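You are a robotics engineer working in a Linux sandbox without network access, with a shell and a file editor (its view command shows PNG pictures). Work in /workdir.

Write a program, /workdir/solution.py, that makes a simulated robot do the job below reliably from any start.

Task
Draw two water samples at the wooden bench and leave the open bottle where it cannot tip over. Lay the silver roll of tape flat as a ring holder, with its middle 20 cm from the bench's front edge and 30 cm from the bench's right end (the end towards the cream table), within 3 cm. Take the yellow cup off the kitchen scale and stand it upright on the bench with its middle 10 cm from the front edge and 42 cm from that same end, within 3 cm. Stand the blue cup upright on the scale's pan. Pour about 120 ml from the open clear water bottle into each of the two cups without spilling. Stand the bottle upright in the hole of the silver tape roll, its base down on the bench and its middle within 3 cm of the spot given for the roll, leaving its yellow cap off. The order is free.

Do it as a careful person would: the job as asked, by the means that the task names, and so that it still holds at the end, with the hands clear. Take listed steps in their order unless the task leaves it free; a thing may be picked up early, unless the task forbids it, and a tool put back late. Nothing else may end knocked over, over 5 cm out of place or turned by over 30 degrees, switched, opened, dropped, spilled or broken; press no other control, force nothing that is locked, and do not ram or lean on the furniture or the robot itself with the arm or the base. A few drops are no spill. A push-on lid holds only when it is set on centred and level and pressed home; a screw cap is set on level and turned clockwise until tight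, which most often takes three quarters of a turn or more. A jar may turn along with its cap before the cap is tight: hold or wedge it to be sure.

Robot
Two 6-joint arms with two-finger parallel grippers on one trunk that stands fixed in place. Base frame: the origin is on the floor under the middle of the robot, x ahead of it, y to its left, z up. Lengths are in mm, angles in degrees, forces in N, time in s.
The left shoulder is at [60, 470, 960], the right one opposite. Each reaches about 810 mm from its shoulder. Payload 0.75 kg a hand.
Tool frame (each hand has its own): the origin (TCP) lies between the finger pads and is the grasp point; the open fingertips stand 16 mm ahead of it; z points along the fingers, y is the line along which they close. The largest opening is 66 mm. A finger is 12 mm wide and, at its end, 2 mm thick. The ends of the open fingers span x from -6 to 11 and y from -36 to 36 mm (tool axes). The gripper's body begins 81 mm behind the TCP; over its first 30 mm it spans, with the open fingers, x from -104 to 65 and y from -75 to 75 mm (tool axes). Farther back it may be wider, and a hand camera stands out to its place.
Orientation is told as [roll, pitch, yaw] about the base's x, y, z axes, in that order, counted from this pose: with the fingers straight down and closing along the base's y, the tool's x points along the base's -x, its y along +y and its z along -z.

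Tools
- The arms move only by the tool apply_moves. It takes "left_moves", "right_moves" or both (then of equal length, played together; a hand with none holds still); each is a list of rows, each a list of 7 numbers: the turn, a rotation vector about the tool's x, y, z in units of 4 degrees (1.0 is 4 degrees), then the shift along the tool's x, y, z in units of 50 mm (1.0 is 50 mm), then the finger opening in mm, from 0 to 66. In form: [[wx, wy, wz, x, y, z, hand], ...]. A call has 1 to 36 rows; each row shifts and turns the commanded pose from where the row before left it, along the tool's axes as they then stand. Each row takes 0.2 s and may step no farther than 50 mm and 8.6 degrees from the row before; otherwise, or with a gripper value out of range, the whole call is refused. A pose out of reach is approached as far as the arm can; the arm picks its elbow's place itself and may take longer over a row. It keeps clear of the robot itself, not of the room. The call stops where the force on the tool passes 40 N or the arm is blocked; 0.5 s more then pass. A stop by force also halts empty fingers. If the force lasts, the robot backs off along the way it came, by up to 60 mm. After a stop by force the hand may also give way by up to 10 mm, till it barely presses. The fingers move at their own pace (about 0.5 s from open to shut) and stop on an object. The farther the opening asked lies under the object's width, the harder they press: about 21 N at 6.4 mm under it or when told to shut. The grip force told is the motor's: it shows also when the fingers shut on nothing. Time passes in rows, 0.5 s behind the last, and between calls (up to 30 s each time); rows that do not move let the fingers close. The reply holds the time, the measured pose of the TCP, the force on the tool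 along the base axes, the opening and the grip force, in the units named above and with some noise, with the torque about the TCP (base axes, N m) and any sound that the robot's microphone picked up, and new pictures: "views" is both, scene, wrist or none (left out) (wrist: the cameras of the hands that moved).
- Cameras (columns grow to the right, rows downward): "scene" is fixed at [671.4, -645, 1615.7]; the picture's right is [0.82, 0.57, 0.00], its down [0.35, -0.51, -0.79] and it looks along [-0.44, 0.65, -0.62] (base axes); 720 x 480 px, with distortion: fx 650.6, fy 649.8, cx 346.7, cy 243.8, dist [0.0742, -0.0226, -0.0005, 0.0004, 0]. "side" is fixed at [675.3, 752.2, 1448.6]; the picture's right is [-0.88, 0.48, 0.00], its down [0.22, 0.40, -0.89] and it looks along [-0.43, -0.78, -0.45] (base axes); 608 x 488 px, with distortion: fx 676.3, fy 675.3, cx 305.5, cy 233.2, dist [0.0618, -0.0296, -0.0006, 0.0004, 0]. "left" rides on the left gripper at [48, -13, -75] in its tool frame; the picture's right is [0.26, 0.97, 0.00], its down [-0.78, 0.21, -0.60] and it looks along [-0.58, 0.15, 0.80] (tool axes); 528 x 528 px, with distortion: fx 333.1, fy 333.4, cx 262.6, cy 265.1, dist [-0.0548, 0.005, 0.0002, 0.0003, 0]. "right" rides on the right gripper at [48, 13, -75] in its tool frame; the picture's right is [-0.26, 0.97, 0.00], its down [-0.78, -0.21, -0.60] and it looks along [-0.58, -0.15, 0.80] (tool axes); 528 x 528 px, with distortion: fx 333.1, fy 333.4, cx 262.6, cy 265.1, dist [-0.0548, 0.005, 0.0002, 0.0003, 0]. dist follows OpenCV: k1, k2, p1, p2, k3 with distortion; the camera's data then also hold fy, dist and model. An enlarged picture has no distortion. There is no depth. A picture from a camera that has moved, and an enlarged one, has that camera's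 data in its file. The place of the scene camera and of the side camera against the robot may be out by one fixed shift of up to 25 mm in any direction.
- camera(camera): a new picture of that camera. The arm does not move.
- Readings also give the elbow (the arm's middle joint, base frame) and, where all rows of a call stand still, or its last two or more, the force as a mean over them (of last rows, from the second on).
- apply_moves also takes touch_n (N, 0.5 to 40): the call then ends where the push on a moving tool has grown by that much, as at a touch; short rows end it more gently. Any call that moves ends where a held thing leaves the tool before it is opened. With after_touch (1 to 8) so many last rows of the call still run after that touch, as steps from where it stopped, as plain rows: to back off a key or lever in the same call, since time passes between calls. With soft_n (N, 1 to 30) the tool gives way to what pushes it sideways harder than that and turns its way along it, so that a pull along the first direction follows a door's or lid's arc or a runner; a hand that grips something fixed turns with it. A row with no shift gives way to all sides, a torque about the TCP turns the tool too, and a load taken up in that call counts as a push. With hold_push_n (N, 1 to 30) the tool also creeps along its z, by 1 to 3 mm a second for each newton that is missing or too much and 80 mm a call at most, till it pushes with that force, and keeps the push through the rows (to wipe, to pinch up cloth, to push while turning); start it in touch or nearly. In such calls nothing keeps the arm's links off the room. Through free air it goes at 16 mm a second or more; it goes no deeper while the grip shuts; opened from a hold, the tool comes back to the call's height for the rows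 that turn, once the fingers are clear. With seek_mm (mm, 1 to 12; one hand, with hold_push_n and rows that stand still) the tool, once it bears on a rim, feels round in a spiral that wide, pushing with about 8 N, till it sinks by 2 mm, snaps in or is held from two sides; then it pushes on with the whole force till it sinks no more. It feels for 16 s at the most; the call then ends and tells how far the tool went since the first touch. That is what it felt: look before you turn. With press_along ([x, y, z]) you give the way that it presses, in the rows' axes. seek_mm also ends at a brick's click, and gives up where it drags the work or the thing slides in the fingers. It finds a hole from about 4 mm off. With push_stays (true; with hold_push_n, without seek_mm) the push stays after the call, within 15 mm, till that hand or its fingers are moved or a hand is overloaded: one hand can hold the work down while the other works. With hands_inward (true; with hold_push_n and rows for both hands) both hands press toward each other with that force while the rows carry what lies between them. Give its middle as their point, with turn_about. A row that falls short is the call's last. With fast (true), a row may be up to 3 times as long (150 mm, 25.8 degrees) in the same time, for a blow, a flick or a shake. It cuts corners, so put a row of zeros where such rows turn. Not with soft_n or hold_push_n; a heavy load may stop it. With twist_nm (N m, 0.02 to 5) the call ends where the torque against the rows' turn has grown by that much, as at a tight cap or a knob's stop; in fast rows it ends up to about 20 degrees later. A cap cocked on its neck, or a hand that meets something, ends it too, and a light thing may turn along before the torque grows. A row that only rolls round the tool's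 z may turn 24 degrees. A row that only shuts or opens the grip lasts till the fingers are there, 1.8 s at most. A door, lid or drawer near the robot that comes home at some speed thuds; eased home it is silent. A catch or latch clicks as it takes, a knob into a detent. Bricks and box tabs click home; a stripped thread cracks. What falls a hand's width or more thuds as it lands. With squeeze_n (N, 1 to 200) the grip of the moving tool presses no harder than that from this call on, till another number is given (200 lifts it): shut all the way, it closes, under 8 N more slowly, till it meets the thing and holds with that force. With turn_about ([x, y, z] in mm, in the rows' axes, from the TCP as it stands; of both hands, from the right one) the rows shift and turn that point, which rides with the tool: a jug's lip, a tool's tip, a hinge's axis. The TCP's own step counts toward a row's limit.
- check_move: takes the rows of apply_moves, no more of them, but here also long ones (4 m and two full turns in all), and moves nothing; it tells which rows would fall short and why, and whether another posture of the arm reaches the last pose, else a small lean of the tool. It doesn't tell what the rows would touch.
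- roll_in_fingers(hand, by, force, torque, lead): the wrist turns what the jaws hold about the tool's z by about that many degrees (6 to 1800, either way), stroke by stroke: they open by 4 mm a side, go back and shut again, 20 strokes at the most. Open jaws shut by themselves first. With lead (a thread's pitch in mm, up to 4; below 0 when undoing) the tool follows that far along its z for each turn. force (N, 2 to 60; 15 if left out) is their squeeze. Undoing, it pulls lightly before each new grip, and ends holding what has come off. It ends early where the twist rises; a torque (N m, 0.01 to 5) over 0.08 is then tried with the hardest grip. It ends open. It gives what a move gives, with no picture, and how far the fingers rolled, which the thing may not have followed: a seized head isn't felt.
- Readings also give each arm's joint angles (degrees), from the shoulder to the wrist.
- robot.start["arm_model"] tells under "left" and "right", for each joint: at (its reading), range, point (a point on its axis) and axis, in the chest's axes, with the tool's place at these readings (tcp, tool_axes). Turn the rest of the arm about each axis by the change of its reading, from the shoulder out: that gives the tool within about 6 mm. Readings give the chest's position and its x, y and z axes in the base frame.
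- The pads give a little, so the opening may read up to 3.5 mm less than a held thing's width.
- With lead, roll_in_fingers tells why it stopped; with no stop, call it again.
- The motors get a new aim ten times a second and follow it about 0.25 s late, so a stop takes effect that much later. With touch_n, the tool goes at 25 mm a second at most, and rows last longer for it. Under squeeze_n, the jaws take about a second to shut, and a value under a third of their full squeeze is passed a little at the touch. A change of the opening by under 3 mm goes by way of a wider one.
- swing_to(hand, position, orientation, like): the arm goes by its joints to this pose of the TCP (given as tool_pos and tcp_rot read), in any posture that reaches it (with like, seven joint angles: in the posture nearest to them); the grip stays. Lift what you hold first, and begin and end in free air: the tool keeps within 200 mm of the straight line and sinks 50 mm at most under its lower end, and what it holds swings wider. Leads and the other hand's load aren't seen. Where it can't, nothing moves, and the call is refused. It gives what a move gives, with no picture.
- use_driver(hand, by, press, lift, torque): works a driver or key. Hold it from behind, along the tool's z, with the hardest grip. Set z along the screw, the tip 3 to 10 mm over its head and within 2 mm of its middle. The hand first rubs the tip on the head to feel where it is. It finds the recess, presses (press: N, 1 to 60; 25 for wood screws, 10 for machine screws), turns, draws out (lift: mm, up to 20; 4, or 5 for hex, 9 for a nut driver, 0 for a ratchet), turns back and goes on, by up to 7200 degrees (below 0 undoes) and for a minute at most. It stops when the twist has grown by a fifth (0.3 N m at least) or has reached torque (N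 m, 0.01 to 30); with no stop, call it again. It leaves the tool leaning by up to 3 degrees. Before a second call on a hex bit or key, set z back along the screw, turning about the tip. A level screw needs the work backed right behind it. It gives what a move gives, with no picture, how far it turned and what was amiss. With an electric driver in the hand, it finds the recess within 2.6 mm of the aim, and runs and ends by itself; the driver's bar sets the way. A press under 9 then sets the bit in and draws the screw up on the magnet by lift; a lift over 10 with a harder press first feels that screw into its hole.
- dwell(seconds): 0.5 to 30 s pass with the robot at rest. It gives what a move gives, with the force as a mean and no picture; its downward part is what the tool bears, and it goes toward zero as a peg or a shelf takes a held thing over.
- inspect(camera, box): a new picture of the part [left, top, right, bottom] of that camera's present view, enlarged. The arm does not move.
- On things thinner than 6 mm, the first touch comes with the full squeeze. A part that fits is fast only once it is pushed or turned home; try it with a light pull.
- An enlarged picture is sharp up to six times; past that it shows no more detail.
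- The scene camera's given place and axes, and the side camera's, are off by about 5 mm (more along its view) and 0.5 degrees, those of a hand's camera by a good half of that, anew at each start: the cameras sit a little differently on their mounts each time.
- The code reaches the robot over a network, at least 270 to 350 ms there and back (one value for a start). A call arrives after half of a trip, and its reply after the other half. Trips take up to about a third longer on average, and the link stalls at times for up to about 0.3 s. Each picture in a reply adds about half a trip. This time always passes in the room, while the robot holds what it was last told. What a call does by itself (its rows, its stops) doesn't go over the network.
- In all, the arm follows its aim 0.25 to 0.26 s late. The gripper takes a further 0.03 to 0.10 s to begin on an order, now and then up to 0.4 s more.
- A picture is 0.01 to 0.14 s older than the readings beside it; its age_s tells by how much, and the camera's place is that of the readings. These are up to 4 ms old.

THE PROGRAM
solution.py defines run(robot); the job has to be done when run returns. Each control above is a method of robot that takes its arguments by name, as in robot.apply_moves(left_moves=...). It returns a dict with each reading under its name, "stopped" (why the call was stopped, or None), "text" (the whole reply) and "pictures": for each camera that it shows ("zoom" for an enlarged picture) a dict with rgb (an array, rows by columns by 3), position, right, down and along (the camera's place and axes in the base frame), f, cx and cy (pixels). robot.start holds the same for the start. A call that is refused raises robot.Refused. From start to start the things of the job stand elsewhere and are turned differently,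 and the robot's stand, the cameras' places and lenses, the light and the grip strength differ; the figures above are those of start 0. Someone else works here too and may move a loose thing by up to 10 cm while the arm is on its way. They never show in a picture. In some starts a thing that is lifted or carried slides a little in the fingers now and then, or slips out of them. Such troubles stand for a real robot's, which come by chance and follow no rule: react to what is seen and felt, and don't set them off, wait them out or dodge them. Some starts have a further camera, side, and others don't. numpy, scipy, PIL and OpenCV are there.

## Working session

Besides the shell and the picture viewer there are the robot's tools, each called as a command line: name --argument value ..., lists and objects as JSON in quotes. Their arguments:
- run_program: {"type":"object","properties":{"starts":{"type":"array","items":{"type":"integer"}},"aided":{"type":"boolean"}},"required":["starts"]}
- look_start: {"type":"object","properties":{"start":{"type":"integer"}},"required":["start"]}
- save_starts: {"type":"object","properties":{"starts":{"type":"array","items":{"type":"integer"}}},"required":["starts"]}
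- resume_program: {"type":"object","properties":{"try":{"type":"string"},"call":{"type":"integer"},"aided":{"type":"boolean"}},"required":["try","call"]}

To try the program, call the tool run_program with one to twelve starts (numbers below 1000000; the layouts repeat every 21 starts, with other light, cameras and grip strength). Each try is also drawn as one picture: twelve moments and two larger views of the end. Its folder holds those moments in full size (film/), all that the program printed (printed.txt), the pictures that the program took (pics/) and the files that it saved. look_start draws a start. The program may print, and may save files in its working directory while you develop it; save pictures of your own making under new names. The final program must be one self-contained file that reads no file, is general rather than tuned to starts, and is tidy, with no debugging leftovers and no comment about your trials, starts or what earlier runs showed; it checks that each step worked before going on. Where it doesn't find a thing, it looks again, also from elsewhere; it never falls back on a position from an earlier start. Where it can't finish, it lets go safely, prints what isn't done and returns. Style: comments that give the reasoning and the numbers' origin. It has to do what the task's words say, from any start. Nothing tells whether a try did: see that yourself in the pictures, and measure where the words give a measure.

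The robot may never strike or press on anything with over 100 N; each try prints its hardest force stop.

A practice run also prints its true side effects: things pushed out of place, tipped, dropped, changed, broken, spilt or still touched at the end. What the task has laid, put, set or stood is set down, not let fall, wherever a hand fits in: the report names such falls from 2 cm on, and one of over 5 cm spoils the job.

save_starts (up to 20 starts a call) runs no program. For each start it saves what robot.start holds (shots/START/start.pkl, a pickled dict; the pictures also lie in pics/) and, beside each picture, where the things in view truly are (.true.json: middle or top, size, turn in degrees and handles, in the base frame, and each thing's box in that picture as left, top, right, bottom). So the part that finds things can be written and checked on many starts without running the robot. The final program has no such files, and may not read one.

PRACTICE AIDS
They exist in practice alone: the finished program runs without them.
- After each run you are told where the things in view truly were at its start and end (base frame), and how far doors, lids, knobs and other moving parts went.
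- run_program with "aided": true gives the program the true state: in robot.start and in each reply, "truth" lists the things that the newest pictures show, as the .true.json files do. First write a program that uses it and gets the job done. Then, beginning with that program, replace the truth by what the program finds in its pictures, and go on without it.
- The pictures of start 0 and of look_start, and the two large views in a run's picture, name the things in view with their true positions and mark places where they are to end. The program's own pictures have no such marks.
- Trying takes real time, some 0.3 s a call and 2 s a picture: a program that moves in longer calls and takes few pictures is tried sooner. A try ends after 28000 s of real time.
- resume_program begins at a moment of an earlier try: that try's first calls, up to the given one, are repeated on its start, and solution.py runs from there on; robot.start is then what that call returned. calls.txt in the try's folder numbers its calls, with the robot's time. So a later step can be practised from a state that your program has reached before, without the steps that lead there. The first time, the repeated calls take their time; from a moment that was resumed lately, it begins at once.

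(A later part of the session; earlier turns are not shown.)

run_program --starts '[40,41,42,43,44,45,46,47,48,49,50,52]'

```text
start 40: the program ran to its end; ended at 696 s after 311 calls; force stops 0; side effects: none; picture: runs/018_start40/film.png
truly, at the start (base frame, mm): duct tape middle [330.0, -170.0, 924.0], turned 105.0 degrees; side bench top top [573.0, 300.0, 900.0], turned -90.0 degrees; plastic cup middle [448.0, 120.0, 968.0], turned -90.0 degrees; plastic cup middle [290.0, 90.0, 950.0], turned -90.0 degrees; kitchen scale pan top [468.0, 120.0, 918.0], turned -90.0 degrees; full water bottle middle [495.0, -22.0, 1006.0], turned -158.0 degrees; force gauge power button middle [313.0, 441.0, 942.0], slid to -0.0 (shut 0.0, open 2.0); force gauge anvil middle [406.0, 423.0, 961.0], slid to -0.0 (shut 0.0, open 12.0); force gauge zero button middle [317.0, 391.0, 942.0], slid to -0.0 (shut 0.0, open 2.0); force gauge middle [370.0, 420.0, 924.0], turned -86.0 degrees; rechargeable cell middle [371.0, 245.0, 905.0], turned -86.0 degrees; rechargeable cell middle [416.0, 245.0, 905.0], turned -97.0 degrees; bolt middle [540.0, 360.0, 909.0], turned -80.0 degrees; lid middle [300.0, 200.0, 906.0], turned -90.0 degrees; microfibre cloth middle [391.0, 749.0, 903.0]; nut middle [540.0, 295.0, 904.0], turned -30.0 degrees
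truly, at the end (base frame, mm): duct tape middle [450.0, -147.0, 924.0], turned 102.0 degrees; side bench top top [573.0, 300.0, 900.0], turned -90.0 degrees; plastic cup middle [352.0, -30.0, 950.0], turned -78.0 degrees; plastic cup middle [475.0, 125.0, 968.0], turned -79.0 degrees; kitchen scale pan top [468.0, 120.0, 918.0], turned -90.0 degrees; full water bottle middle [445.0, -149.0, 1006.0], turned -116.0 degrees; force gauge zero button middle [317.0, 391.0, 942.0], slid to -0.0 (shut 0.0, open 2.0); force gauge middle [370.0, 420.0, 924.0], turned -86.0 degrees; rechargeable cell middle [371.0, 245.0, 905.0], turned -86.0 degrees; rechargeable cell middle [416.0, 245.0, 905.0], turned -97.0 degrees; bolt middle [540.0, 360.0, 909.0], turned -80.0 degrees; lid middle [300.0, 200.0, 906.0], turned -90.0 degrees; nut middle [540.0, 295.0, 904.0], turned -30.0 degrees; bolt middle [585.0, 340.0, 909.0], turned 20.0 degrees; nut middle [585.0, 275.0, 904.0], turned 70.0 degrees
truly, parts that move: force gauge power button slides from 0 (shut) to 2 (open) mm: -0 at the start, -0 to -0 on the way, -0 at the end; force gauge anvil slides from 0 (shut) to 12 (open) mm: -0 at the start, -0 to -0 on the way, -0 at the end; force gauge zero button slides from 0 (shut) to 2 (open) mm: -0 at the start, -0 to -0 on the way, -0 at the end; kitchen scale tare button slides from 0 (shut) to 2 (open) mm: -0 at the start, -0 to -0 on the way, -0 at the end; spray bottle trigger turns from 0 (shut) to 20 (open) degrees: -0 at the start, -0 to -0 on the way, -0 at the end; cell charger front contact spring slides from 0 (shut) to 5 (open) mm: -0 at the start, -0 to -0 on the way, -0 at the end; cell charger back contact spring slides from 0 (shut) to 5 (open) mm: -0 at the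 start, -0 to -0 on the way, -0 at the end
Going back a step: the yellow cup is not where it was.
The yellow cup holds 116 ml.
Going back a step: the blue cup is not where it was.
The blue cup holds 121 ml.
The job is done.

start 41: the program ran to its end; ended at 493 s after 235 calls; force stops 0; side effects: none; picture: runs/018_start41/film.png
truly, at the start (base frame, mm): duct tape middle [401.0, -148.0, 924.0], turned -89.0 degrees; plastic cup middle [498.0, 120.0, 968.0], turned -90.0 degrees; plastic cup middle [338.0, 101.0, 950.0], turned 4.0 degrees; kitchen scale pan top [518.0, 120.0, 918.0], turned -90.0 degrees; full water bottle middle [506.0, -18.0, 1006.0], turned -103.0 degrees; force gauge power button middle [363.0, 441.0, 942.0], slid to -0.0 (shut 0.0, open 2.0); force gauge zero button middle [367.0, 391.0, 942.0], slid to -0.0 (shut 0.0, open 2.0); force gauge anvil middle [456.0, 423.0, 961.0], slid to -0.0 (shut 0.0, open 12.0); force gauge middle [420.0, 420.0, 924.0], turned -86.0 degrees; rechargeable cell middle [421.0, 245.0, 905.0], turned -86.0 degrees; lid middle [350.0, 200.0, 906.0], turned -90.0 degrees; rechargeable cell middle [466.0, 245.0, 905.0], turned -97.0 degrees; bolt middle [590.0, 360.0, 909.0], turned -80.0 degrees; microfibre cloth middle [441.0, 749.0, 903.0]; bolt middle [635.0, 340.0, 909.0], turned 20.0 degrees; sponge middle [670.0, 459.0, 916.0]
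truly, at the end (base frame, mm): duct tape middle [505.0, -151.0, 924.0], turned -105.0 degrees; plastic cup middle [407.0, -31.0, 950.0], turned -93.0 degrees; plastic cup middle [518.0, 119.0, 968.0], turned 22.0 degrees; kitchen scale pan top [518.0, 120.0, 918.0], turned -90.0 degrees; full water bottle middle [507.0, -154.0, 1006.0], turned -114.0 degrees; force gauge power button middle [363.0, 441.0, 942.0], slid to -0.0 (shut 0.0, open 2.0); force gauge zero button middle [367.0, 391.0, 942.0], slid to -0.0 (shut 0.0, open 2.0); force gauge anvil middle [456.0, 423.0, 961.0], slid to -0.0 (shut 0.0, open 12.0); force gauge middle [420.0, 420.0, 924.0], turned -86.0 degrees; rechargeable cell middle [421.0, 245.0, 905.0], turned -86.0 degrees; lid middle [350.0, 200.0, 906.0], turned -90.0 degrees; rechargeable cell middle [466.0, 245.0, 905.0], turned -97.0 degrees; bolt middle [590.0, 360.0, 909.0], turned -80.0 degrees; bolt middle [635.0, 340.0, 909.0], turned 20.0 degrees; sponge middle [670.0, 459.0, 916.0]
truly, parts that move: force gauge power button slides from 0 (shut) to 2 (open) mm: -0 at the start, -0 to -0 on the way, -0 at the end; force gauge zero button slides from 0 (shut) to 2 (open) mm: -0 at the start, -0 to -0 on the way, -0 at the end; force gauge anvil slides from 0 (shut) to 12 (open) mm: -0 at the start, -0 to -0 on the way, -0 at the end; kitchen scale tare button slides from 0 (shut) to 2 (open) mm: -0 at the start, -0 to -0 on the way, -0 at the end; right side bench drawer slides from 0 (shut) to 415 (open) mm: 0 at the start, 0 to 0 on the way, 0 at the end; spray bottle trigger turns from 0 (shut) to 20 (open) degrees: -0 at the start, -0 to -0 on the way, -0 at the end; cell charger front contact spring slides from 0 (shut) to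 5 (open) mm: -0 at the start, -0 to -0 on the way, -0 at the end; cell charger back contact spring slides from 0 (shut) to 5 (open) mm: -0 at the start, -0 to -0 on the way, -0 at the end
The yellow cup holds 115 ml.
The blue cup holds 118 ml.
The job is done.

start 42: the program ran to its end; ended at 490 s after 233 calls; force stops 0; side effects: none; picture: runs/018_start42/film.png
truly, at the start (base frame, mm): duct tape middle [395.0, -160.0, 924.0], turned -2.0 degrees; side bench top top [623.0, 300.0, 900.0], turned -90.0 degrees; plastic cup middle [498.0, 120.0, 968.0], turned -90.0 degrees; plastic cup middle [340.0, 90.0, 950.0], turned -90.0 degrees; kitchen scale pan top [518.0, 120.0, 918.0], turned -90.0 degrees; full water bottle middle [539.0, -36.0, 1006.0], turned 60.0 degrees; force gauge power button middle [363.0, 441.0, 942.0], slid to -0.0 (shut 0.0, open 2.0); force gauge zero button middle [367.0, 391.0, 942.0], slid to -0.0 (shut 0.0, open 2.0); force gauge anvil middle [456.0, 423.0, 961.0], slid to -0.0 (shut 0.0, open 12.0); force gauge middle [420.0, 420.0, 924.0], turned -86.0 degrees; rechargeable cell middle [421.0, 245.0, 905.0], turned -86.0 degrees; lid middle [350.0, 200.0, 906.0], turned -90.0 degrees; rechargeable cell middle [466.0, 245.0, 905.0], turned -97.0 degrees; bolt middle [590.0, 360.0, 909.0], turned -80.0 degrees; microfibre cloth middle [441.0, 749.0, 903.0]; nut middle [590.0, 295.0, 904.0], turned -30.0 degrees
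truly, at the end (base frame, mm): duct tape middle [500.0, -146.0, 924.0], turned -24.0 degrees; side bench top top [623.0, 300.0, 900.0], turned -90.0 degrees; plastic cup middle [400.0, -26.0, 950.0], turned -88.0 degrees; plastic cup middle [520.0, 121.0, 968.0], turned -64.0 degrees; kitchen scale pan top [518.0, 120.0, 918.0], turned -90.0 degrees; full water bottle middle [502.0, -147.0, 1006.0], turned 72.0 degrees; force gauge power button middle [363.0, 441.0, 942.0], slid to -0.0 (shut 0.0, open 2.0); force gauge zero button middle [367.0, 391.0, 942.0], slid to -0.0 (shut 0.0, open 2.0); force gauge anvil middle [456.0, 423.0, 961.0], slid to -0.0 (shut 0.0, open 12.0); force gauge middle [420.0, 420.0, 924.0], turned -86.0 degrees; rechargeable cell middle [421.0, 245.0, 905.0], turned -86.0 degrees; lid middle [350.0, 200.0, 906.0], turned -90.0 degrees; rechargeable cell middle [466.0, 245.0, 905.0], turned -97.0 degrees; bolt middle [590.0, 360.0, 909.0], turned -80.0 degrees; microfibre cloth middle [441.0, 749.0, 903.0]; nut middle [590.0, 295.0, 904.0], turned -30.0 degrees
truly, parts that move: force gauge power button slides from 0 (shut) to 2 (open) mm: -0 at the start, -0 to -0 on the way, -0 at the end; force gauge zero button slides from 0 (shut) to 2 (open) mm: -0 at the start, -0 to -0 on the way, -0 at the end; force gauge anvil slides from 0 (shut) to 12 (open) mm: -0 at the start, -0 to -0 on the way, -0 at the end; kitchen scale tare button slides from 0 (shut) to 2 (open) mm: -0 at the start, -0 to -0 on the way, -0 at the end; cell charger front contact spring slides from 0 (shut) to 5 (open) mm: -0 at the start, -0 to -0 on the way, -0 at the end; cell charger back contact spring slides from 0 (shut) to 5 (open) mm: -0 at the start, -0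 to -0 on the way, -0 at the end; spray bottle trigger turns from 0 (shut) to 20 (open) degrees: -0 at the start, -0 to -0 on the way, -0 at the end
The yellow cup holds 123 ml.
The blue cup holds 121 ml.
The job is done.

start 43: the program ran to its end; ended at 503 s after 239 calls; force stops 0; side effects: none; picture: runs/018_start43/film.png
truly, at the start (base frame, mm): duct tape middle [362.0, -178.0, 924.0], turned 93.0 degrees; side bench top top [623.0, 300.0, 900.0], turned -90.0 degrees; plastic cup middle [498.0, 120.0, 968.0], turned -90.0 degrees; plastic cup middle [340.0, 90.0, 950.0], turned -90.0 degrees; kitchen scale pan top [518.0, 120.0, 918.0], turned -90.0 degrees; full water bottle middle [546.0, -25.0, 1006.0], turned -165.0 degrees; force gauge power button middle [363.0, 441.0, 942.0], slid to -0.0 (shut 0.0, open 2.0); force gauge zero button middle [367.0, 391.0, 942.0], slid to -0.0 (shut 0.0, open 2.0); force gauge anvil middle [456.0, 423.0, 961.0], slid to -0.0 (shut 0.0, open 12.0); force gauge middle [420.0, 420.0, 924.0], turned -86.0 degrees; rechargeable cell middle [421.0, 245.0, 905.0], turned -86.0 degrees; lid middle [350.0, 200.0, 906.0], turned -90.0 degrees; rechargeable cell middle [466.0, 245.0, 905.0], turned -97.0 degrees; bolt middle [590.0, 360.0, 909.0], turned -80.0 degrees; microfibre cloth middle [441.0, 749.0, 903.0]; nut middle [590.0, 295.0, 904.0], turned -30.0 degrees
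truly, at the end (base frame, mm): duct tape middle [499.0, -148.0, 924.0], turned 76.0 degrees; side bench top top [623.0, 300.0, 900.0], turned -90.0 degrees; plastic cup middle [399.0, -28.0, 950.0], turned -87.0 degrees; plastic cup middle [520.0, 118.0, 968.0], turned -67.0 degrees; kitchen scale pan top [518.0, 120.0, 918.0], turned -90.0 degrees; full water bottle middle [498.0, -147.0, 1006.0], turned -165.0 degrees; rechargeable cell middle [421.0, 245.0, 905.0], turned -86.0 degrees; lid middle [350.0, 200.0, 906.0], turned -90.0 degrees; rechargeable cell middle [466.0, 245.0, 905.0], turned -97.0 degrees; bolt middle [590.0, 360.0, 909.0], turned -80.0 degrees; nut middle [590.0, 295.0, 904.0], turned -30.0 degrees; bolt middle [635.0, 340.0, 909.0], turned 20.0 degrees; sponge middle [670.0, 459.0, 916.0]
truly, parts that move: force gauge power button slides from 0 (shut) to 2 (open) mm: -0 at the start, -0 to -0 on the way, -0 at the end; force gauge zero button slides from 0 (shut) to 2 (open) mm: -0 at the start, -0 to -0 on the way, -0 at the end; force gauge anvil slides from 0 (shut) to 12 (open) mm: -0 at the start, -0 to -0 on the way, -0 at the end; kitchen scale tare button slides from 0 (shut) to 2 (open) mm: -0 at the start, -0 to -0 on the way, -0 at the end; cell charger front contact spring slides from 0 (shut) to 5 (open) mm: -0 at the start, -0 to -0 on the way, -0 at the end; cell charger back contact spring slides from 0 (shut) to 5 (open) mm: -0 at the start, -0 to -0 on the way, -0 at the end; spray bottle trigger turns from 0 (shut) to 20 (open) degrees: -0 at the start, -0 to -0 on the way, -0 at the end
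The yellow cup holds 123 ml.
The blue cup holds 117 ml.
The job is done.

start 44: the program ran to its end; ended at 505 s after 234 calls; force stops 0; side effects: none; picture: runs/018_start44/film.png
truly, at the start (base frame, mm): duct tape middle [371.0, -276.0, 924.0], turned -105.0 degrees; side bench top top [573.0, 200.0, 900.0], turned -90.0 degrees; plastic cup middle [448.0, 20.0, 968.0], turned -90.0 degrees; plastic cup middle [290.0, -10.0, 950.0], turned -90.0 degrees; kitchen scale pan top [468.0, 20.0, 918.0], turned -90.0 degrees; full water bottle middle [515.0, -131.0, 1006.0], turned 85.0 degrees; force gauge power button middle [313.0, 341.0, 942.0], slid to -0.0 (shut 0.0, open 2.0); force gauge anvil middle [406.0, 322.0, 961.0], slid to -0.0 (shut 0.0, open 12.0); force gauge zero button middle [317.0, 291.0, 942.0], slid to -0.0 (shut 0.0, open 2.0); force gauge middle [370.0, 320.0, 924.0], turned -86.0 degrees; microfibre cloth middle [391.0, 649.0, 903.0]; kitchen scale tare button middle [364.0, -35.0, 919.0], slid to -0.0 (shut 0.0, open 2.0); bolt middle [540.0, 260.0, 909.0], turned -80.0 degrees; sponge middle [620.0, 359.0, 916.0]; rechargeable cell middle [371.0, 145.0, 905.0], turned -86.0 degrees; rechargeable cell middle [416.0, 145.0, 905.0], turned -97.0 degrees
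truly, at the end (base frame, mm): duct tape middle [450.0, -250.0, 924.0], turned -105.0 degrees; side bench top top [573.0, 200.0, 900.0], turned -90.0 degrees; plastic cup middle [352.0, -132.0, 950.0], turned -96.0 degrees; plastic cup middle [466.0, 17.0, 968.0], turned -68.0 degrees; kitchen scale pan top [468.0, 20.0, 918.0], turned -90.0 degrees; full water bottle middle [448.0, -249.0, 1006.0], turned 92.0 degrees; force gauge power button middle [313.0, 341.0, 942.0], slid to -0.0 (shut 0.0, open 2.0); force gauge anvil middle [406.0, 322.0, 961.0], slid to -0.0 (shut 0.0, open 12.0); force gauge zero button middle [317.0, 291.0, 942.0], slid to -0.0 (shut 0.0, open 2.0); force gauge middle [370.0, 320.0, 924.0], turned -86.0 degrees; microfibre cloth middle [391.0, 649.0, 903.0]; kitchen scale tare button middle [364.0, -35.0, 919.0], slid to -0.0 (shut 0.0, open 2.0); bolt middle [540.0, 260.0, 909.0], turned -80.0 degrees; sponge middle [620.0, 359.0, 916.0]; rechargeable cell middle [371.0, 145.0, 905.0], turned -86.0 degrees; kitchen scale middle [450.0, 20.0, 909.0], turned -90.0 degrees
truly, parts that move: force gauge power button slides from 0 (shut) to 2 (open) mm: -0 at the start, -0 to -0 on the way, -0 at the end; force gauge anvil slides from 0 (shut) to 12 (open) mm: -0 at the start, -0 to -0 on the way, -0 at the end; force gauge zero button slides from 0 (shut) to 2 (open) mm: -0 at the start, -0 to -0 on the way, -0 at the end; kitchen scale tare button slides from 0 (shut) to 2 (open) mm: -0 at the start, -0 to -0 on the way, -0 at the end; cell charger front contact spring slides from 0 (shut) to 5 (open) mm: -0 at the start, -0 to -0 on the way, -0 at the end; cell charger back contact spring slides from 0 (shut) to 5 (open) mm: -0 at the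 start, -0 to -0 on the way, -0 at the end; spray bottle trigger turns from 0 (shut) to 20 (open) degrees: -0 at the start, -0 to -0 on the way, -0 at the end
The yellow cup holds 117 ml.
The blue cup holds 122 ml.
The job is done.

start 45: the program ran to its end; ended at 534 s after 236 calls; force stops 0; side effects: none; picture: runs/018_start45/film.png
truly, at the start (base frame, mm): duct tape middle [323.0, -190.0, 924.0], turned -28.0 degrees; side bench top top [573.0, 250.0, 900.0], turned -90.0 degrees; plastic cup middle [448.0, 70.0, 968.0], turned -90.0 degrees; plastic cup middle [290.0, 40.0, 950.0], turned -90.0 degrees; kitchen scale pan top [468.0, 70.0, 918.0], turned -90.0 degrees; full water bottle middle [493.0, -69.0, 1006.0], turned -71.0 degrees; force gauge power button middle [313.0, 391.0, 942.0], slid to -0.0 (shut 0.0, open 2.0); force gauge anvil middle [406.0, 373.0, 961.0], slid to -0.0 (shut 0.0, open 12.0); force gauge zero button middle [317.0, 341.0, 942.0], slid to -0.0 (shut 0.0, open 2.0); force gauge middle [370.0, 370.0, 924.0], turned -86.0 degrees; microfibre cloth middle [391.0, 699.0, 903.0]; bolt middle [540.0, 310.0, 909.0], turned -80.0 degrees; rechargeable cell middle [371.0, 195.0, 905.0], turned -86.0 degrees; rechargeable cell middle [416.0, 195.0, 905.0], turned -97.0 degrees; lid middle [300.0, 150.0, 906.0], turned -90.0 degrees; sponge middle [620.0, 409.0, 916.0]
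truly, at the end (base frame, mm): duct tape middle [468.0, -123.0, 924.0], turned -31.0 degrees; side bench top top [573.0, 250.0, 900.0], turned -90.0 degrees; plastic cup middle [347.0, -77.0, 950.0], turned -104.0 degrees; plastic cup middle [470.0, 69.0, 968.0], turned -69.0 degrees; kitchen scale pan top [468.0, 70.0, 918.0], turned -90.0 degrees; full water bottle middle [470.0, -97.0, 1008.0], turned -54.0 degrees; force gauge power button middle [313.0, 391.0, 942.0], slid to -0.0 (shut 0.0, open 2.0); force gauge anvil middle [406.0, 373.0, 961.0], slid to -0.0 (shut 0.0, open 12.0); force gauge zero button middle [317.0, 341.0, 942.0], slid to -0.0 (shut 0.0, open 2.0); force gauge middle [370.0, 370.0, 924.0], turned -86.0 degrees; funnel middle [750.0, -350.0, 962.0], turned -90.0 degrees; microfibre cloth middle [391.0, 699.0, 903.0]; right side bench drawer middle [446.0, -79.0, 778.0], slid to 0.0 (shut 0.0, open 415.0); bolt middle [540.0, 310.0, 909.0], turned -80.0 degrees; rechargeable cell middle [371.0, 195.0, 905.0], turned -86.0 degrees; rechargeable cell middle [416.0, 195.0, 905.0], turned -97.0 degrees
truly, parts that move: force gauge power button slides from 0 (shut) to 2 (open) mm: -0 at the start, -0 to -0 on the way, -0 at the end; force gauge anvil slides from 0 (shut) to 12 (open) mm: -0 at the start, -0 to -0 on the way, -0 at the end; force gauge zero button slides from 0 (shut) to 2 (open) mm: -0 at the start, -0 to -0 on the way, -0 at the end; kitchen scale tare button slides from 0 (shut) to 2 (open) mm: -0 at the start, -0 to -0 on the way, -0 at the end; right side bench drawer slides from 0 (shut) to 415 (open) mm: 0 at the start, 0 to 0 on the way, 0 at the end; cell charger front contact spring slides from 0 (shut) to 5 (open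) mm: -0 at the start, -0 to -0 on the way, -0 at the end; cell charger back contact spring slides from 0 (shut) to 5 (open) mm: -0 at the start, -0 to -0 on the way, -0 at the end; spray bottle trigger turns from 0 (shut) to 20 (open) degrees: -0 at the start, -0 to -0 on the way, -0 at the end
The yellow cup holds 117 ml.
The blue cup holds 119 ml.
Stopped: the right arm can't reach where it has to go.
Stopped: the right arm can't reach where it has to go.
Not done: take the hands clear.

start 46: the program ran to its end; ended at 487 s after 224 calls; force stops 0; side effects: none; picture: runs/018_start46/film.png
truly, at the start (base frame, mm): duct tape middle [292.0, -217.0, 924.0], turned 94.0 degrees; side bench top top [573.0, 250.0, 900.0], turned -90.0 degrees; plastic cup middle [448.0, 70.0, 968.0], turned -90.0 degrees; plastic cup middle [290.0, 40.0, 950.0], turned -90.0 degrees; kitchen scale pan top [468.0, 70.0, 918.0], turned -90.0 degrees; full water bottle middle [496.0, -65.0, 1006.0], turned 173.0 degrees; force gauge power button middle [313.0, 391.0, 942.0], slid to -0.0 (shut 0.0, open 2.0); force gauge anvil middle [406.0, 373.0, 961.0], slid to -0.0 (shut 0.0, open 12.0); force gauge zero button middle [317.0, 341.0, 942.0], slid to -0.0 (shut 0.0, open 2.0); force gauge middle [370.0, 370.0, 924.0], turned -86.0 degrees; microfibre cloth middle [391.0, 699.0, 903.0]; bolt middle [540.0, 310.0, 909.0], turned -80.0 degrees; rechargeable cell middle [371.0, 195.0, 905.0], turned -86.0 degrees; rechargeable cell middle [416.0, 195.0, 905.0], turned -97.0 degrees; sponge middle [620.0, 409.0, 916.0]; lid middle [300.0, 150.0, 906.0], turned -90.0 degrees
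truly, at the end (base frame, mm): duct tape middle [448.0, -199.0, 924.0], turned 81.0 degrees; side bench top top [573.0, 250.0, 900.0], turned -90.0 degrees; plastic cup middle [349.0, -78.0, 950.0], turned -90.0 degrees; plastic cup middle [469.0, 70.0, 968.0], turned -69.0 degrees; kitchen scale pan top [468.0, 70.0, 918.0], turned -90.0 degrees; full water bottle middle [444.0, -204.0, 1006.0], turned 163.0 degrees; force gauge power button middle [313.0, 391.0, 942.0], slid to -0.0 (shut 0.0, open 2.0); force gauge anvil middle [406.0, 373.0, 961.0], slid to -0.0 (shut 0.0, open 12.0); force gauge zero button middle [317.0, 341.0, 942.0], slid to -0.0 (shut 0.0, open 2.0); force gauge middle [370.0, 370.0, 924.0], turned -86.0 degrees; microfibre cloth middle [391.0, 699.0, 903.0]; rechargeable cell middle [371.0, 195.0, 905.0], turned -86.0 degrees; bolt middle [540.0, 310.0, 909.0], turned -80.0 degrees; rechargeable cell middle [416.0, 195.0, 905.0], turned -97.0 degrees; lid middle [300.0, 150.0, 906.0], turned -90.0 degrees; sponge middle [620.0, 409.0, 916.0]
truly, parts that move: force gauge power button slides from 0 (shut) to 2 (open) mm: -0 at the start, -0 to -0 on the way, -0 at the end; force gauge anvil slides from 0 (shut) to 12 (open) mm: -0 at the start, -0 to -0 on the way, -0 at the end; force gauge zero button slides from 0 (shut) to 2 (open) mm: -0 at the start, -0 to -0 on the way, -0 at the end; kitchen scale tare button slides from 0 (shut) to 2 (open) mm: -0 at the start, -0 to -0 on the way, -0 at the end; cell charger front contact spring slides from 0 (shut) to 5 (open) mm: -0 at the start, -0 to -0 on the way, -0 at the end; cell charger back contact spring slides from 0 (shut) to 5 (open) mm: -0 at the start, -0 to -0 on the way, -0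 at the end; spray bottle trigger turns from 0 (shut) to 20 (open) degrees: -0 at the start, -0 to -0 on the way, -0 at the end
The yellow cup holds 124 ml.
The blue cup holds 116 ml.
The job is done.

start 47: the program ran to its end; ended at 518 s after 237 calls; force stops 0; side effects: none; picture: runs/018_start47/film.png
truly, at the start (base frame, mm): duct tape middle [388.0, -164.0, 924.0], turned -80.0 degrees; side bench top top [623.0, 300.0, 900.0], turned -90.0 degrees; plastic cup middle [498.0, 120.0, 968.0], turned -90.0 degrees; plastic cup middle [340.0, 78.0, 950.0], turned -92.0 degrees; kitchen scale pan top [518.0, 120.0, 918.0], turned -90.0 degrees; full water bottle middle [545.0, -30.0, 1006.0], turned 96.0 degrees; force gauge power button middle [363.0, 441.0, 942.0], slid to -0.0 (shut 0.0, open 2.0); force gauge zero button middle [367.0, 391.0, 942.0], slid to -0.0 (shut 0.0, open 2.0); force gauge anvil middle [456.0, 423.0, 961.0], slid to -0.0 (shut 0.0, open 12.0); force gauge middle [420.0, 420.0, 924.0], turned -86.0 degrees; rechargeable cell middle [421.0, 245.0, 905.0], turned -86.0 degrees; lid middle [350.0, 200.0, 906.0], turned -90.0 degrees; rechargeable cell middle [466.0, 245.0, 905.0], turned -97.0 degrees; bolt middle [590.0, 360.0, 909.0], turned -80.0 degrees; microfibre cloth middle [441.0, 749.0, 903.0]; nut middle [590.0, 295.0, 904.0], turned -30.0 degrees
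truly, at the end (base frame, mm): duct tape middle [497.0, -147.0, 924.0], turned -92.0 degrees; side bench top top [623.0, 300.0, 900.0], turned -90.0 degrees; plastic cup middle [398.0, -28.0, 950.0], turned -90.0 degrees; plastic cup middle [517.0, 115.0, 968.0], turned -67.0 degrees; kitchen scale pan top [518.0, 120.0, 918.0], turned -90.0 degrees; full water bottle middle [497.0, -145.0, 1006.0], turned 103.0 degrees; force gauge zero button middle [367.0, 391.0, 942.0], slid to -0.0 (shut 0.0, open 2.0); force gauge anvil middle [456.0, 423.0, 961.0], slid to -0.0 (shut 0.0, open 12.0); force gauge middle [420.0, 420.0, 924.0], turned -86.0 degrees; rechargeable cell middle [421.0, 245.0, 905.0], turned -86.0 degrees; lid middle [350.0, 200.0, 906.0], turned -90.0 degrees; rechargeable cell middle [466.0, 245.0, 905.0], turned -97.0 degrees; bolt middle [590.0, 360.0, 909.0], turned -80.0 degrees; nut middle [590.0, 295.0, 904.0], turned -30.0 degrees; bolt middle [635.0, 340.0, 909.0], turned 20.0 degrees
truly, parts that move: force gauge power button slides from 0 (shut) to 2 (open) mm: -0 at the start, -0 to -0 on the way, -0 at the end; force gauge zero button slides from 0 (shut) to 2 (open) mm: -0 at the start, -0 to -0 on the way, -0 at the end; force gauge anvil slides from 0 (shut) to 12 (open) mm: -0 at the start, -0 to -0 on the way, -0 at the end; kitchen scale tare button slides from 0 (shut) to 2 (open) mm: -0 at the start, -0 to -0 on the way, -0 at the end; right side bench drawer slides from 0 (shut) to 415 (open) mm: 0 at the start, 0 to 0 on the way, 0 at the end; cell charger back contact spring slides from 0 (shut) to 5 (open) mm: -0 at the start, -0 to -0 on the way, -0 at the end; cell charger front contact spring slides from 0 (shut) to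 5 (open) mm: -0 at the start, -0 to -0 on the way, -0 at the end; spray bottle trigger turns from 0 (shut) to 20 (open) degrees: -0 at the start, -0 to -0 on the way, -0 at the end
The yellow cup holds 115 ml.
Going back a step: the blue cup is not where it was.
The blue cup holds 119 ml.
The job is done.

start 48: the program ran to its end; ended at 529 s after 250 calls; force stops 0; side effects: none; picture: runs/018_start48/film.png
truly, at the start (base frame, mm): duct tape middle [372.0, -224.0, 924.0], turned -10.0 degrees; side bench top top [623.0, 250.0, 900.0], turned -90.0 degrees; plastic cup middle [498.0, 70.0, 968.0], turned -90.0 degrees; plastic cup middle [331.0, 29.0, 950.0], turned 101.0 degrees; kitchen scale pan top [518.0, 70.0, 918.0], turned -90.0 degrees; full water bottle middle [543.0, -77.0, 1006.0], turned 119.0 degrees; force gauge power button middle [363.0, 391.0, 942.0], slid to -0.0 (shut 0.0, open 2.0); force gauge zero button middle [367.0, 341.0, 942.0], slid to -0.0 (shut 0.0, open 2.0); force gauge anvil middle [456.0, 373.0, 961.0], slid to -0.0 (shut 0.0, open 12.0); force gauge middle [420.0, 370.0, 924.0], turned -86.0 degrees; microfibre cloth middle [441.0, 699.0, 903.0]; rechargeable cell middle [421.0, 195.0, 905.0], turned -86.0 degrees; rechargeable cell middle [466.0, 195.0, 905.0], turned -97.0 degrees; lid middle [350.0, 150.0, 906.0], turned -90.0 degrees; sponge middle [670.0, 409.0, 916.0]; nut middle [590.0, 245.0, 904.0], turned -30.0 degrees
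truly, at the end (base frame, mm): duct tape middle [509.0, -203.0, 924.0], turned -13.0 degrees; side bench top top [623.0, 250.0, 900.0], turned -90.0 degrees; plastic cup middle [405.0, -78.0, 950.0], turned -105.0 degrees; plastic cup middle [518.0, 67.0, 968.0], turned 121.0 degrees; kitchen scale pan top [518.0, 70.0, 918.0], turned -90.0 degrees; full water bottle middle [510.0, -201.0, 1006.0], turned 111.0 degrees; force gauge zero button middle [367.0, 341.0, 942.0], slid to -0.0 (shut 0.0, open 2.0); force gauge anvil middle [456.0, 373.0, 961.0], slid to -0.0 (shut 0.0, open 12.0); force gauge middle [420.0, 370.0, 924.0], turned -86.0 degrees; rechargeable cell middle [421.0, 195.0, 905.0], turned -86.0 degrees; lid middle [350.0, 150.0, 906.0], turned -90.0 degrees; rechargeable cell middle [466.0, 195.0, 905.0], turned -97.0 degrees; nut middle [590.0, 245.0, 904.0], turned -30.0 degrees
truly, parts that move: force gauge power button slides from 0 (shut) to 2 (open) mm: -0 at the start, -0 to -0 on the way, -0 at the end; force gauge zero button slides from 0 (shut) to 2 (open) mm: -0 at the start, -0 to -0 on the way, -0 at the end; force gauge anvil slides from 0 (shut) to 12 (open) mm: -0 at the start, -0 to -0 on the way, -0 at the end; kitchen scale tare button slides from 0 (shut) to 2 (open) mm: -0 at the start, -0 to -0 on the way, -0 at the end; spray bottle trigger turns from 0 (shut) to 20 (open) degrees: -0 at the start, -0 to -0 on the way, -0 at the end; cell charger front contact spring slides from 0 (shut) to 5 (open) mm: -0 at the start, -0 to -0 on the way, -0 at the end; cell charger back contact spring slides from 0 (shut) to 5 (open) mm: -0 at the start, -0 to -0 on the way, -0 at the end
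The yellow cup holds 121 ml.
The blue cup holds 122 ml.
The job is done.

start 49: the program ran to its end; ended at 493 s after 224 calls; force stops 0; side effects: none; picture: runs/018_start49/film.png
truly, at the start (base frame, mm): duct tape middle [413.0, -209.0, 924.0], turned -171.0 degrees; side bench top top [623.0, 250.0, 900.0], turned -90.0 degrees; plastic cup middle [498.0, 70.0, 968.0], turned -90.0 degrees; plastic cup middle [336.0, 36.0, 950.0], turned -1.0 degrees; kitchen scale pan top [518.0, 70.0, 918.0], turned -90.0 degrees; full water bottle middle [538.0, -78.0, 1006.0], turned 25.0 degrees; force gauge power button middle [363.0, 391.0, 942.0], slid to -0.0 (shut 0.0, open 2.0); force gauge zero button middle [367.0, 341.0, 942.0], slid to -0.0 (shut 0.0, open 2.0); force gauge anvil middle [456.0, 373.0, 961.0], slid to -0.0 (shut 0.0, open 12.0); force gauge middle [420.0, 370.0, 924.0], turned -86.0 degrees; microfibre cloth middle [441.0, 699.0, 903.0]; rechargeable cell middle [421.0, 195.0, 905.0], turned -86.0 degrees; lid middle [350.0, 150.0, 906.0], turned -90.0 degrees; rechargeable cell middle [466.0, 195.0, 905.0], turned -97.0 degrees; bolt middle [590.0, 310.0, 909.0], turned -80.0 degrees; nut middle [590.0, 245.0, 904.0], turned -30.0 degrees
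truly, at the end (base frame, mm): duct tape middle [503.0, -201.0, 924.0], turned -171.0 degrees; side bench top top [623.0, 250.0, 900.0], turned -90.0 degrees; plastic cup middle [405.0, -78.0, 950.0], turned -113.0 degrees; plastic cup middle [520.0, 65.0, 968.0], turned 18.0 degrees; kitchen scale pan top [518.0, 70.0, 918.0], turned -90.0 degrees; full water bottle middle [504.0, -200.0, 1006.0], turned 16.0 degrees; force gauge power button middle [363.0, 391.0, 942.0], slid to -0.0 (shut 0.0, open 2.0); force gauge zero button middle [367.0, 341.0, 942.0], slid to -0.0 (shut 0.0, open 2.0); force gauge anvil middle [456.0, 373.0, 961.0], slid to -0.0 (shut 0.0, open 12.0); force gauge middle [420.0, 370.0, 924.0], turned -86.0 degrees; rechargeable cell middle [421.0, 195.0, 905.0], turned -86.0 degrees; rechargeable cell middle [466.0, 195.0, 905.0], turned -97.0 degrees; lid middle [350.0, 150.0, 906.0], turned -90.0 degrees; bolt middle [590.0, 310.0, 909.0], turned -80.0 degrees; nut middle [590.0, 245.0, 904.0], turned -30.0 degrees; bolt middle [635.0, 290.0, 909.0], turned 20.0 degrees
truly, parts that move: force gauge power button slides from 0 (shut) to 2 (open) mm: -0 at the start, -0 to -0 on the way, -0 at the end; force gauge zero button slides from 0 (shut) to 2 (open) mm: -0 at the start, -0 to -0 on the way, -0 at the end; force gauge anvil slides from 0 (shut) to 12 (open) mm: -0 at the start, -0 to -0 on the way, -0 at the end; kitchen scale tare button slides from 0 (shut) to 2 (open) mm: -0 at the start, -0 to -0 on the way, -0 at the end; right side bench drawer slides from 0 (shut) to 415 (open) mm: 0 at the start, 0 to 0 on the way, 0 at the end; cell charger front contact spring slides from 0 (shut) to 5 (open) mm: -0 at the start, -0 to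 -0 on the way, -0 at the end; cell charger back contact spring slides from 0 (shut) to 5 (open) mm: -0 at the start, -0 to -0 on the way, -0 at the end; spray bottle trigger turns from 0 (shut) to 20 (open) degrees: -0 at the start, -0 to -0 on the way, -0 at the end
The yellow cup holds 117 ml.
The blue cup holds 117 ml.
The job is done.

start 50: the program ran to its end; ended at 477 s after 229 calls; force stops 0; side effects: none; picture: runs/018_start50/film.png
truly, at the start (base frame, mm): duct tape middle [304.0, -152.0, 924.0], turned -99.0 degrees; side bench top top [573.0, 300.0, 900.0], turned -90.0 degrees; plastic cup middle [448.0, 120.0, 968.0], turned -90.0 degrees; plastic cup middle [284.0, 110.0, 950.0], turned 97.0 degrees; kitchen scale pan top [468.0, 120.0, 918.0], turned -90.0 degrees; full water bottle middle [510.0, -24.0, 1006.0], turned 44.0 degrees; force gauge power button middle [313.0, 441.0, 942.0], slid to -0.0 (shut 0.0, open 2.0); force gauge anvil middle [406.0, 423.0, 961.0], slid to -0.0 (shut 0.0, open 12.0); force gauge zero button middle [317.0, 391.0, 942.0], slid to -0.0 (shut 0.0, open 2.0); force gauge middle [370.0, 420.0, 924.0], turned -86.0 degrees; rechargeable cell middle [371.0, 245.0, 905.0], turned -86.0 degrees; rechargeable cell middle [416.0, 245.0, 905.0], turned -97.0 degrees; bolt middle [540.0, 360.0, 909.0], turned -80.0 degrees; lid middle [300.0, 200.0, 906.0], turned -90.0 degrees; microfibre cloth middle [391.0, 749.0, 903.0]; nut middle [540.0, 295.0, 904.0], turned -30.0 degrees
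truly, at the end (base frame, mm): duct tape middle [449.0, -152.0, 924.0], turned -109.0 degrees; side bench top top [573.0, 300.0, 900.0], turned -90.0 degrees; plastic cup middle [349.0, -27.0, 950.0], turned -91.0 degrees; plastic cup middle [469.0, 119.0, 968.0], turned 115.0 degrees; kitchen scale pan top [468.0, 120.0, 918.0], turned -90.0 degrees; full water bottle middle [450.0, -153.0, 1006.0], turned 54.0 degrees; force gauge power button middle [313.0, 441.0, 942.0], slid to -0.0 (shut 0.0, open 2.0); force gauge anvil middle [406.0, 423.0, 961.0], slid to -0.0 (shut 0.0, open 12.0); force gauge zero button middle [317.0, 391.0, 942.0], slid to -0.0 (shut 0.0, open 2.0); force gauge middle [370.0, 420.0, 924.0], turned -86.0 degrees; rechargeable cell middle [371.0, 245.0, 905.0], turned -86.0 degrees; rechargeable cell middle [416.0, 245.0, 905.0], turned -97.0 degrees; bolt middle [540.0, 360.0, 909.0], turned -80.0 degrees; lid middle [300.0, 200.0, 906.0], turned -90.0 degrees; nut middle [540.0, 295.0, 904.0], turned -30.0 degrees; microfibre cloth middle [391.0, 749.0, 903.0]
truly, parts that move: force gauge power button slides from 0 (shut) to 2 (open) mm: -0 at the start, -0 to -0 on the way, -0 at the end; force gauge anvil slides from 0 (shut) to 12 (open) mm: -0 at the start, -0 to -0 on the way, -0 at the end; force gauge zero button slides from 0 (shut) to 2 (open) mm: -0 at the start, -0 to -0 on the way, -0 at the end; kitchen scale tare button slides from 0 (shut) to 2 (open) mm: -0 at the start, -0 to -0 on the way, -0 at the end; spray bottle trigger turns from 0 (shut) to 20 (open) degrees: -0 at the start, -0 to -0 on the way, -0 at the end; cell charger front contact spring slides from 0 (shut) to 5 (open) mm: -0 at the start, -0 to -0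 on the way, -0 at the end; cell charger back contact spring slides from 0 (shut) to 5 (open) mm: -0 at the start, -0 to -0 on the way, -0 at the end
The yellow cup holds 117 ml.
The blue cup holds 116 ml.
The job is done.

start 52: the program ran to its end; ended at 583 s after 267 calls; force stops 0; side effects: none; picture: runs/018_start52/film.png
truly, at the start (base frame, mm): duct tape middle [370.0, -160.0, 924.0], turned -90.0 degrees; side bench top top [623.0, 300.0, 900.0], turned -90.0 degrees; plastic cup middle [498.0, 120.0, 968.0], turned -90.0 degrees; plastic cup middle [340.0, 90.0, 950.0], turned -90.0 degrees; kitchen scale pan top [518.0, 120.0, 918.0], turned -90.0 degrees; full water bottle middle [501.0, -44.0, 1006.0], turned -81.0 degrees; force gauge power button middle [363.0, 441.0, 942.0], slid to -0.0 (shut 0.0, open 2.0); force gauge zero button middle [367.0, 391.0, 942.0], slid to -0.0 (shut 0.0, open 2.0); force gauge anvil middle [456.0, 423.0, 961.0], slid to -0.0 (shut 0.0, open 12.0); force gauge middle [420.0, 420.0, 924.0], turned -86.0 degrees; rechargeable cell middle [421.0, 245.0, 905.0], turned -86.0 degrees; lid middle [350.0, 200.0, 906.0], turned -90.0 degrees; rechargeable cell middle [466.0, 245.0, 905.0], turned -97.0 degrees; bolt middle [590.0, 360.0, 909.0], turned -80.0 degrees; microfibre cloth middle [441.0, 749.0, 903.0]; nut middle [590.0, 295.0, 904.0], turned -30.0 degrees
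truly, at the end (base frame, mm): duct tape middle [537.0, -71.0, 924.0], turned -26.0 degrees; side bench top top [623.0, 300.0, 900.0], turned -90.0 degrees; plastic cup middle [405.0, -29.0, 950.0], turned -86.0 degrees; plastic cup middle [523.0, 118.0, 968.0], turned -65.0 degrees; kitchen scale pan top [518.0, 120.0, 918.0], turned -90.0 degrees; full water bottle middle [537.0, -46.0, 1008.0], turned -68.0 degrees; force gauge power button middle [363.0, 441.0, 942.0], slid to -0.0 (shut 0.0, open 2.0); force gauge zero button middle [367.0, 391.0, 942.0], slid to -0.0 (shut 0.0, open 2.0); force gauge anvil middle [456.0, 423.0, 961.0], slid to -0.0 (shut 0.0, open 12.0); force gauge middle [420.0, 420.0, 924.0], turned -86.0 degrees; rechargeable cell middle [421.0, 245.0, 905.0], turned -86.0 degrees; funnel middle [800.0, -300.0, 962.0], turned -90.0 degrees; lid middle [350.0, 200.0, 906.0], turned -90.0 degrees; rechargeable cell middle [466.0, 245.0, 905.0], turned -97.0 degrees; bolt middle [590.0, 360.0, 909.0], turned -80.0 degrees; microfibre cloth middle [441.0, 749.0, 903.0]
truly, parts that move: force gauge power button slides from 0 (shut) to 2 (open) mm: -0 at the start, -0 to -0 on the way, -0 at the end; force gauge zero button slides from 0 (shut) to 2 (open) mm: -0 at the start, -0 to -0 on the way, -0 at the end; force gauge anvil slides from 0 (shut) to 12 (open) mm: -0 at the start, -0 to -0 on the way, -0 at the end; kitchen scale tare button slides from 0 (shut) to 2 (open) mm: -0 at the start, -0 to -0 on the way, -0 at the end; right side bench drawer slides from 0 (shut) to 415 (open) mm: 0 at the start, 0 to 0 on the way, 0 at the end; cell charger front contact spring slides from 0 (shut) to 5 (open) mm: -0 at the start, -0 to -0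 on the way, -0 at the end; cell charger back contact spring slides from 0 (shut) to 5 (open) mm: -0 at the start, -0 to -0 on the way, -0 at the end; spray bottle trigger turns from 0 (shut) to 20 (open) degrees: -0 at the start, -0 to -0 on the way, -0 at the end
Going back a step: the roll is not where it was.
The yellow cup holds 122 ml.
The blue cup holds 117 ml.
Stopped: the right arm can't reach where it has to go.
Stopped: the right arm can't reach where it has to go.
Not done: take the hands clear.
```

```bash
cd /workdir/runs; for s in 45 52; do echo == $s; tac 018_start$s/log.txt | sed '/>> lower bottle/q' | tac | cut -c1-220; done
```

```text
== 45
213   455s >> lower bottle [ 449.3 -200.7  900. ]
214   460s   move right [ 448. -201. 1005.]y35d4 err[ 0.1  0.1 -0.2] 0.5deg q[ 35   5 137  -1 -48   2] F7
215   463s   move right [ 448. -201. 1000.]y35d4 err[-2.9 -0.2  0.2] 0.4deg q[ 35   6 137  -1 -50   2] F9
216   464s   move right [ 449. -201. 1000.]y35d3 err[-2.7 -0.1  0.1] 0.6deg q[ 35   6 137  -1 -51   2] F9
216   464s >> withdraw
216   464s >> release left
216   464s >> release right
217   467s   grip right 66.0 -> 66.0
218   470s   move right [ 418. -222. 1004.]y35d2 err[-4.   0.8  1.6] 0.6deg q[ 36   0 145  -1 -54   2] F15
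219   473s   move right [ 369. -256. 1029.]y35d2 err[-3.4  1.8  1. ] 0.9deg q[ 36 -15 155  -1 -49   2] F15
220   474s   grip right 66.0 -> 66.0
222   474s   fit [right,scene] seen tape,yellow,blue,scale  
222   474s   search bottle 0.49 [ 446.4 -202.1  900. ]
222   474s   fit [right,scene] seen bottle bottle=[ 448.4 -200.7  900. ] 
223   485s   move left [ 300.  471. 1158.]y180d90 err[-0.6  0.1 -3.3] 0.8deg q[  0 -19  90  -1 109  -3] F11
224   489s   move right [ 367. -255. 1234.]y35d-18 err[-1.9  3.6 -1.4] 0.7deg q[ 36 -32 136  -1 -32   1] F11
226   494s   swing right [ 301. -471. 1161.]y-166d90 err[-58.4 108.3 182.5] 87.9deg q[ 28 -30 126   3   0  -2] F12
227   502s   move right [ 301. -471. 1158.]y-166d90 err[-64.4 107.6 189.7] 87.0deg q[ 28 -28 125  -4   1   3] F10
228   502s   fit [scene] seen tape,yellow,blue,scale MISSED ['bottle']  
228   502s   search bottle 0.12 [ 415.9 -225.7  900. ]
228   502s >> withdraw
228   502s >> release left
228   502s >> release right
229   506s   move left [ 300.  471. 1158.]y180d90 err[-0.  -0.  -2.2] 0.3deg q[  0 -19  90  -1 109  -3] F15
230   510s   move right [ 291. -351. 1202.]y27d7 err[ 81.  111.4 140. ] 89.2deg q[  37    5  121  -31 -104  -23] F8
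232   518s   swing right [ 301. -471. 1161.]y-166d90 err[ 76.8   7.  243. ] 86.8deg q[  4  -8 138 -76 -44  50] F5
232   518s >> give_up
232   518s >> release left
233   520s   move left [ 300.  471. 1158.]y180d90 err[-0.  -0.1 -0.4] 0.4deg q[  0 -19  91  -1 109  -2] F7
233   520s >> release right
234   526s   move right [ 439. -317. 1185.]y48d18 err[  6.2 150.1 115.7] 86.4deg q[  21   13  122  -69 -104  -12] F15
236   534s   swing right [ 301. -471. 1161.]y-166d90 err[  83.7 -108.1  217.6] 98.2deg q[  -9    6  111 -134  -66   62] F12
236   534s END cpu 97 tape[ 448.9 -200.9  900. ] yellow[350.2 -75.5 900. ] blue[473.2  70.6 918. ] bottle[ 448.4 -200.7  900. ] scale[453.8  71.1 900. ] bench[ 248.9 -492.7  900. ]
236   534s left mount [-5.1  0.7  3.  -0.3  0.3 -0.2] off [-0.3 -0.1 -0.3  0.8 -0.3  2.6] give [ 0.   0.1 -0.1  0.  -0.1  0. ] base [-1.   1.6 -0.2  0.1  0.   0. ]
236   534s right mount [ 1.7  0.2 -3.5  0.1  0.5  0.1] off [-0.6  0.3 -0.4  1.3  0.4 -2.8] give [ 0.  -0.2  0.4 -0.2  0.5  0. ] base [ 0.9 -0.1  0.5  0.1  0.1 -0. ]
== 52
244   502s >> lower bottle [ 499.4 -147.5  900. ]
245   507s   move right [ 497. -149. 1002.]y37d4 err[ 0.1 -3.6 -0.7] 0.8deg q[ 36  16 121   0 -44   1] F6
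246   509s   move right [ 497. -149.  997.]y36d4 err[-3.8 -2.8 -0.4] 0.8deg q[ 36  16 121   1 -44   0] F7
247   511s   move right [ 499. -151.  997.]y35d3 err[-3.7  0.2 -0. ] 0.3deg q[ 36  16 121   2 -45   0] F11
247   511s >> withdraw
247   511s >> release left
247   511s >> release right
248   514s   grip right 66.0 -> 66.1
249   517s   move right [ 466. -174. 1001.]y35d3 err[-5.6 -0.1  0.2] 0.7deg q[ 37  10 130   2 -48  -1] F16
250   520s   move right [ 417. -208. 1026.]y35d3 err[-5.7 -0.1 -0.1] 0.5deg q[ 37  -3 141   3 -46  -1] F15
251   522s   grip right 66.0 -> 66.1
253   522s   fit [right,scene] seen tape,yellow,blue,scale  
253   522s   search bottle 0.56 [ 497.4 -149.   900. ]
253   522s   fit [right,scene] seen bottle bottle=[ 498.5 -149.8  900. ] 
254   532s   move left [ 300.  470. 1158.]y180d90 err[ 0.3 -1.7 -1.4] 0.5deg q[  1 -20  91  -1 107   1] F12
255   536s   move right [ 416. -208. 1232.]y35d-17 err[-0.3  0.  -0.5] 0.6deg q[ 37 -18 125   5 -36  -3] F11
257   541s   swing right [ 301. -470. 1161.]y180d90 err[-64.2 114.6 239.4] 85.4deg q[ 28 -18 116  10   0  -9] F7
258   549s   move right [ 301. -470. 1158.]y180d90 err[-74.4 112.4 239.4] 85.2deg q[ 28 -18 115   7   1  -6] F9
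259   549s   fit [scene] seen tape,yellow,blue,bottle,scale,bench  
259   549s >> withdraw
259   549s >> release left
259   549s >> release right
260   552s   move left [ 300.  470. 1158.]y180d90 err[-0.   0.4 -1. ] 0.1deg q[  0 -19  90  -1 107   0] F5
261   558s   move right [ 291. -349. 1199.]y28d9 err[136.5  91.7 131.3] 85.7deg q[  34   14  112  -25 -104  -17] F7
263   566s   swing right [ 301. -470. 1161.]y180d90 err[114.9  -5.8 279.3] 83.6deg q[  4   4 136 -63 -46  37] F8
263   566s >> give_up
263   566s >> release left
264   568s   move left [ 300.  470. 1158.]y180d90 err[ 1.9 -0.3 -2. ] 0.6deg q[  0 -20  91  -1 107   1] F14
264   568s >> release right
265   574s   move right [ 462. -313. 1183.]y46d19 err[ 21.1 147.2  87.8] 82.8deg q[  19   18  118  -62 -104   -8] F16
267   583s   swing right [ 301. -470. 1161.]y180d90 err[ 114.  -112.   223.9] 93.8deg q[ -13   10  113 -128  -65   57] F10
267   583s END cpu 106 tape[ 499.3 -147.3  900. ] yellow[400.1 -27.6 900. ] blue[517.5 118.3 918. ] bottle[ 498.5 -149.9  900. ] scale[495.3 120.6 900. ] bench[ 296.1 -447.1  900. ]
267   583s left mount [ 0.2  1.5  4.2 -0.   0.1  0. ] off [-0.4 -0.1  0.3  0.8  2.1 -0.8] give [ 0.  -0.1  0.  -0.  -0.   0. ] base [ 0.5  0.2  0.8  0.  -0.1  0. ]
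267   583s right mount [ 1.   1.9 -4.4 -0.2  0.1 -0.1] off [ 0.1 -0.1  0.4  0.1  0.4 -0.9] give [ 0.  -0.1  0.1  0.6  0.2 -0. ] base [ 0.4 -0.1  1.2 -0.1 -0.1  0. ]
```

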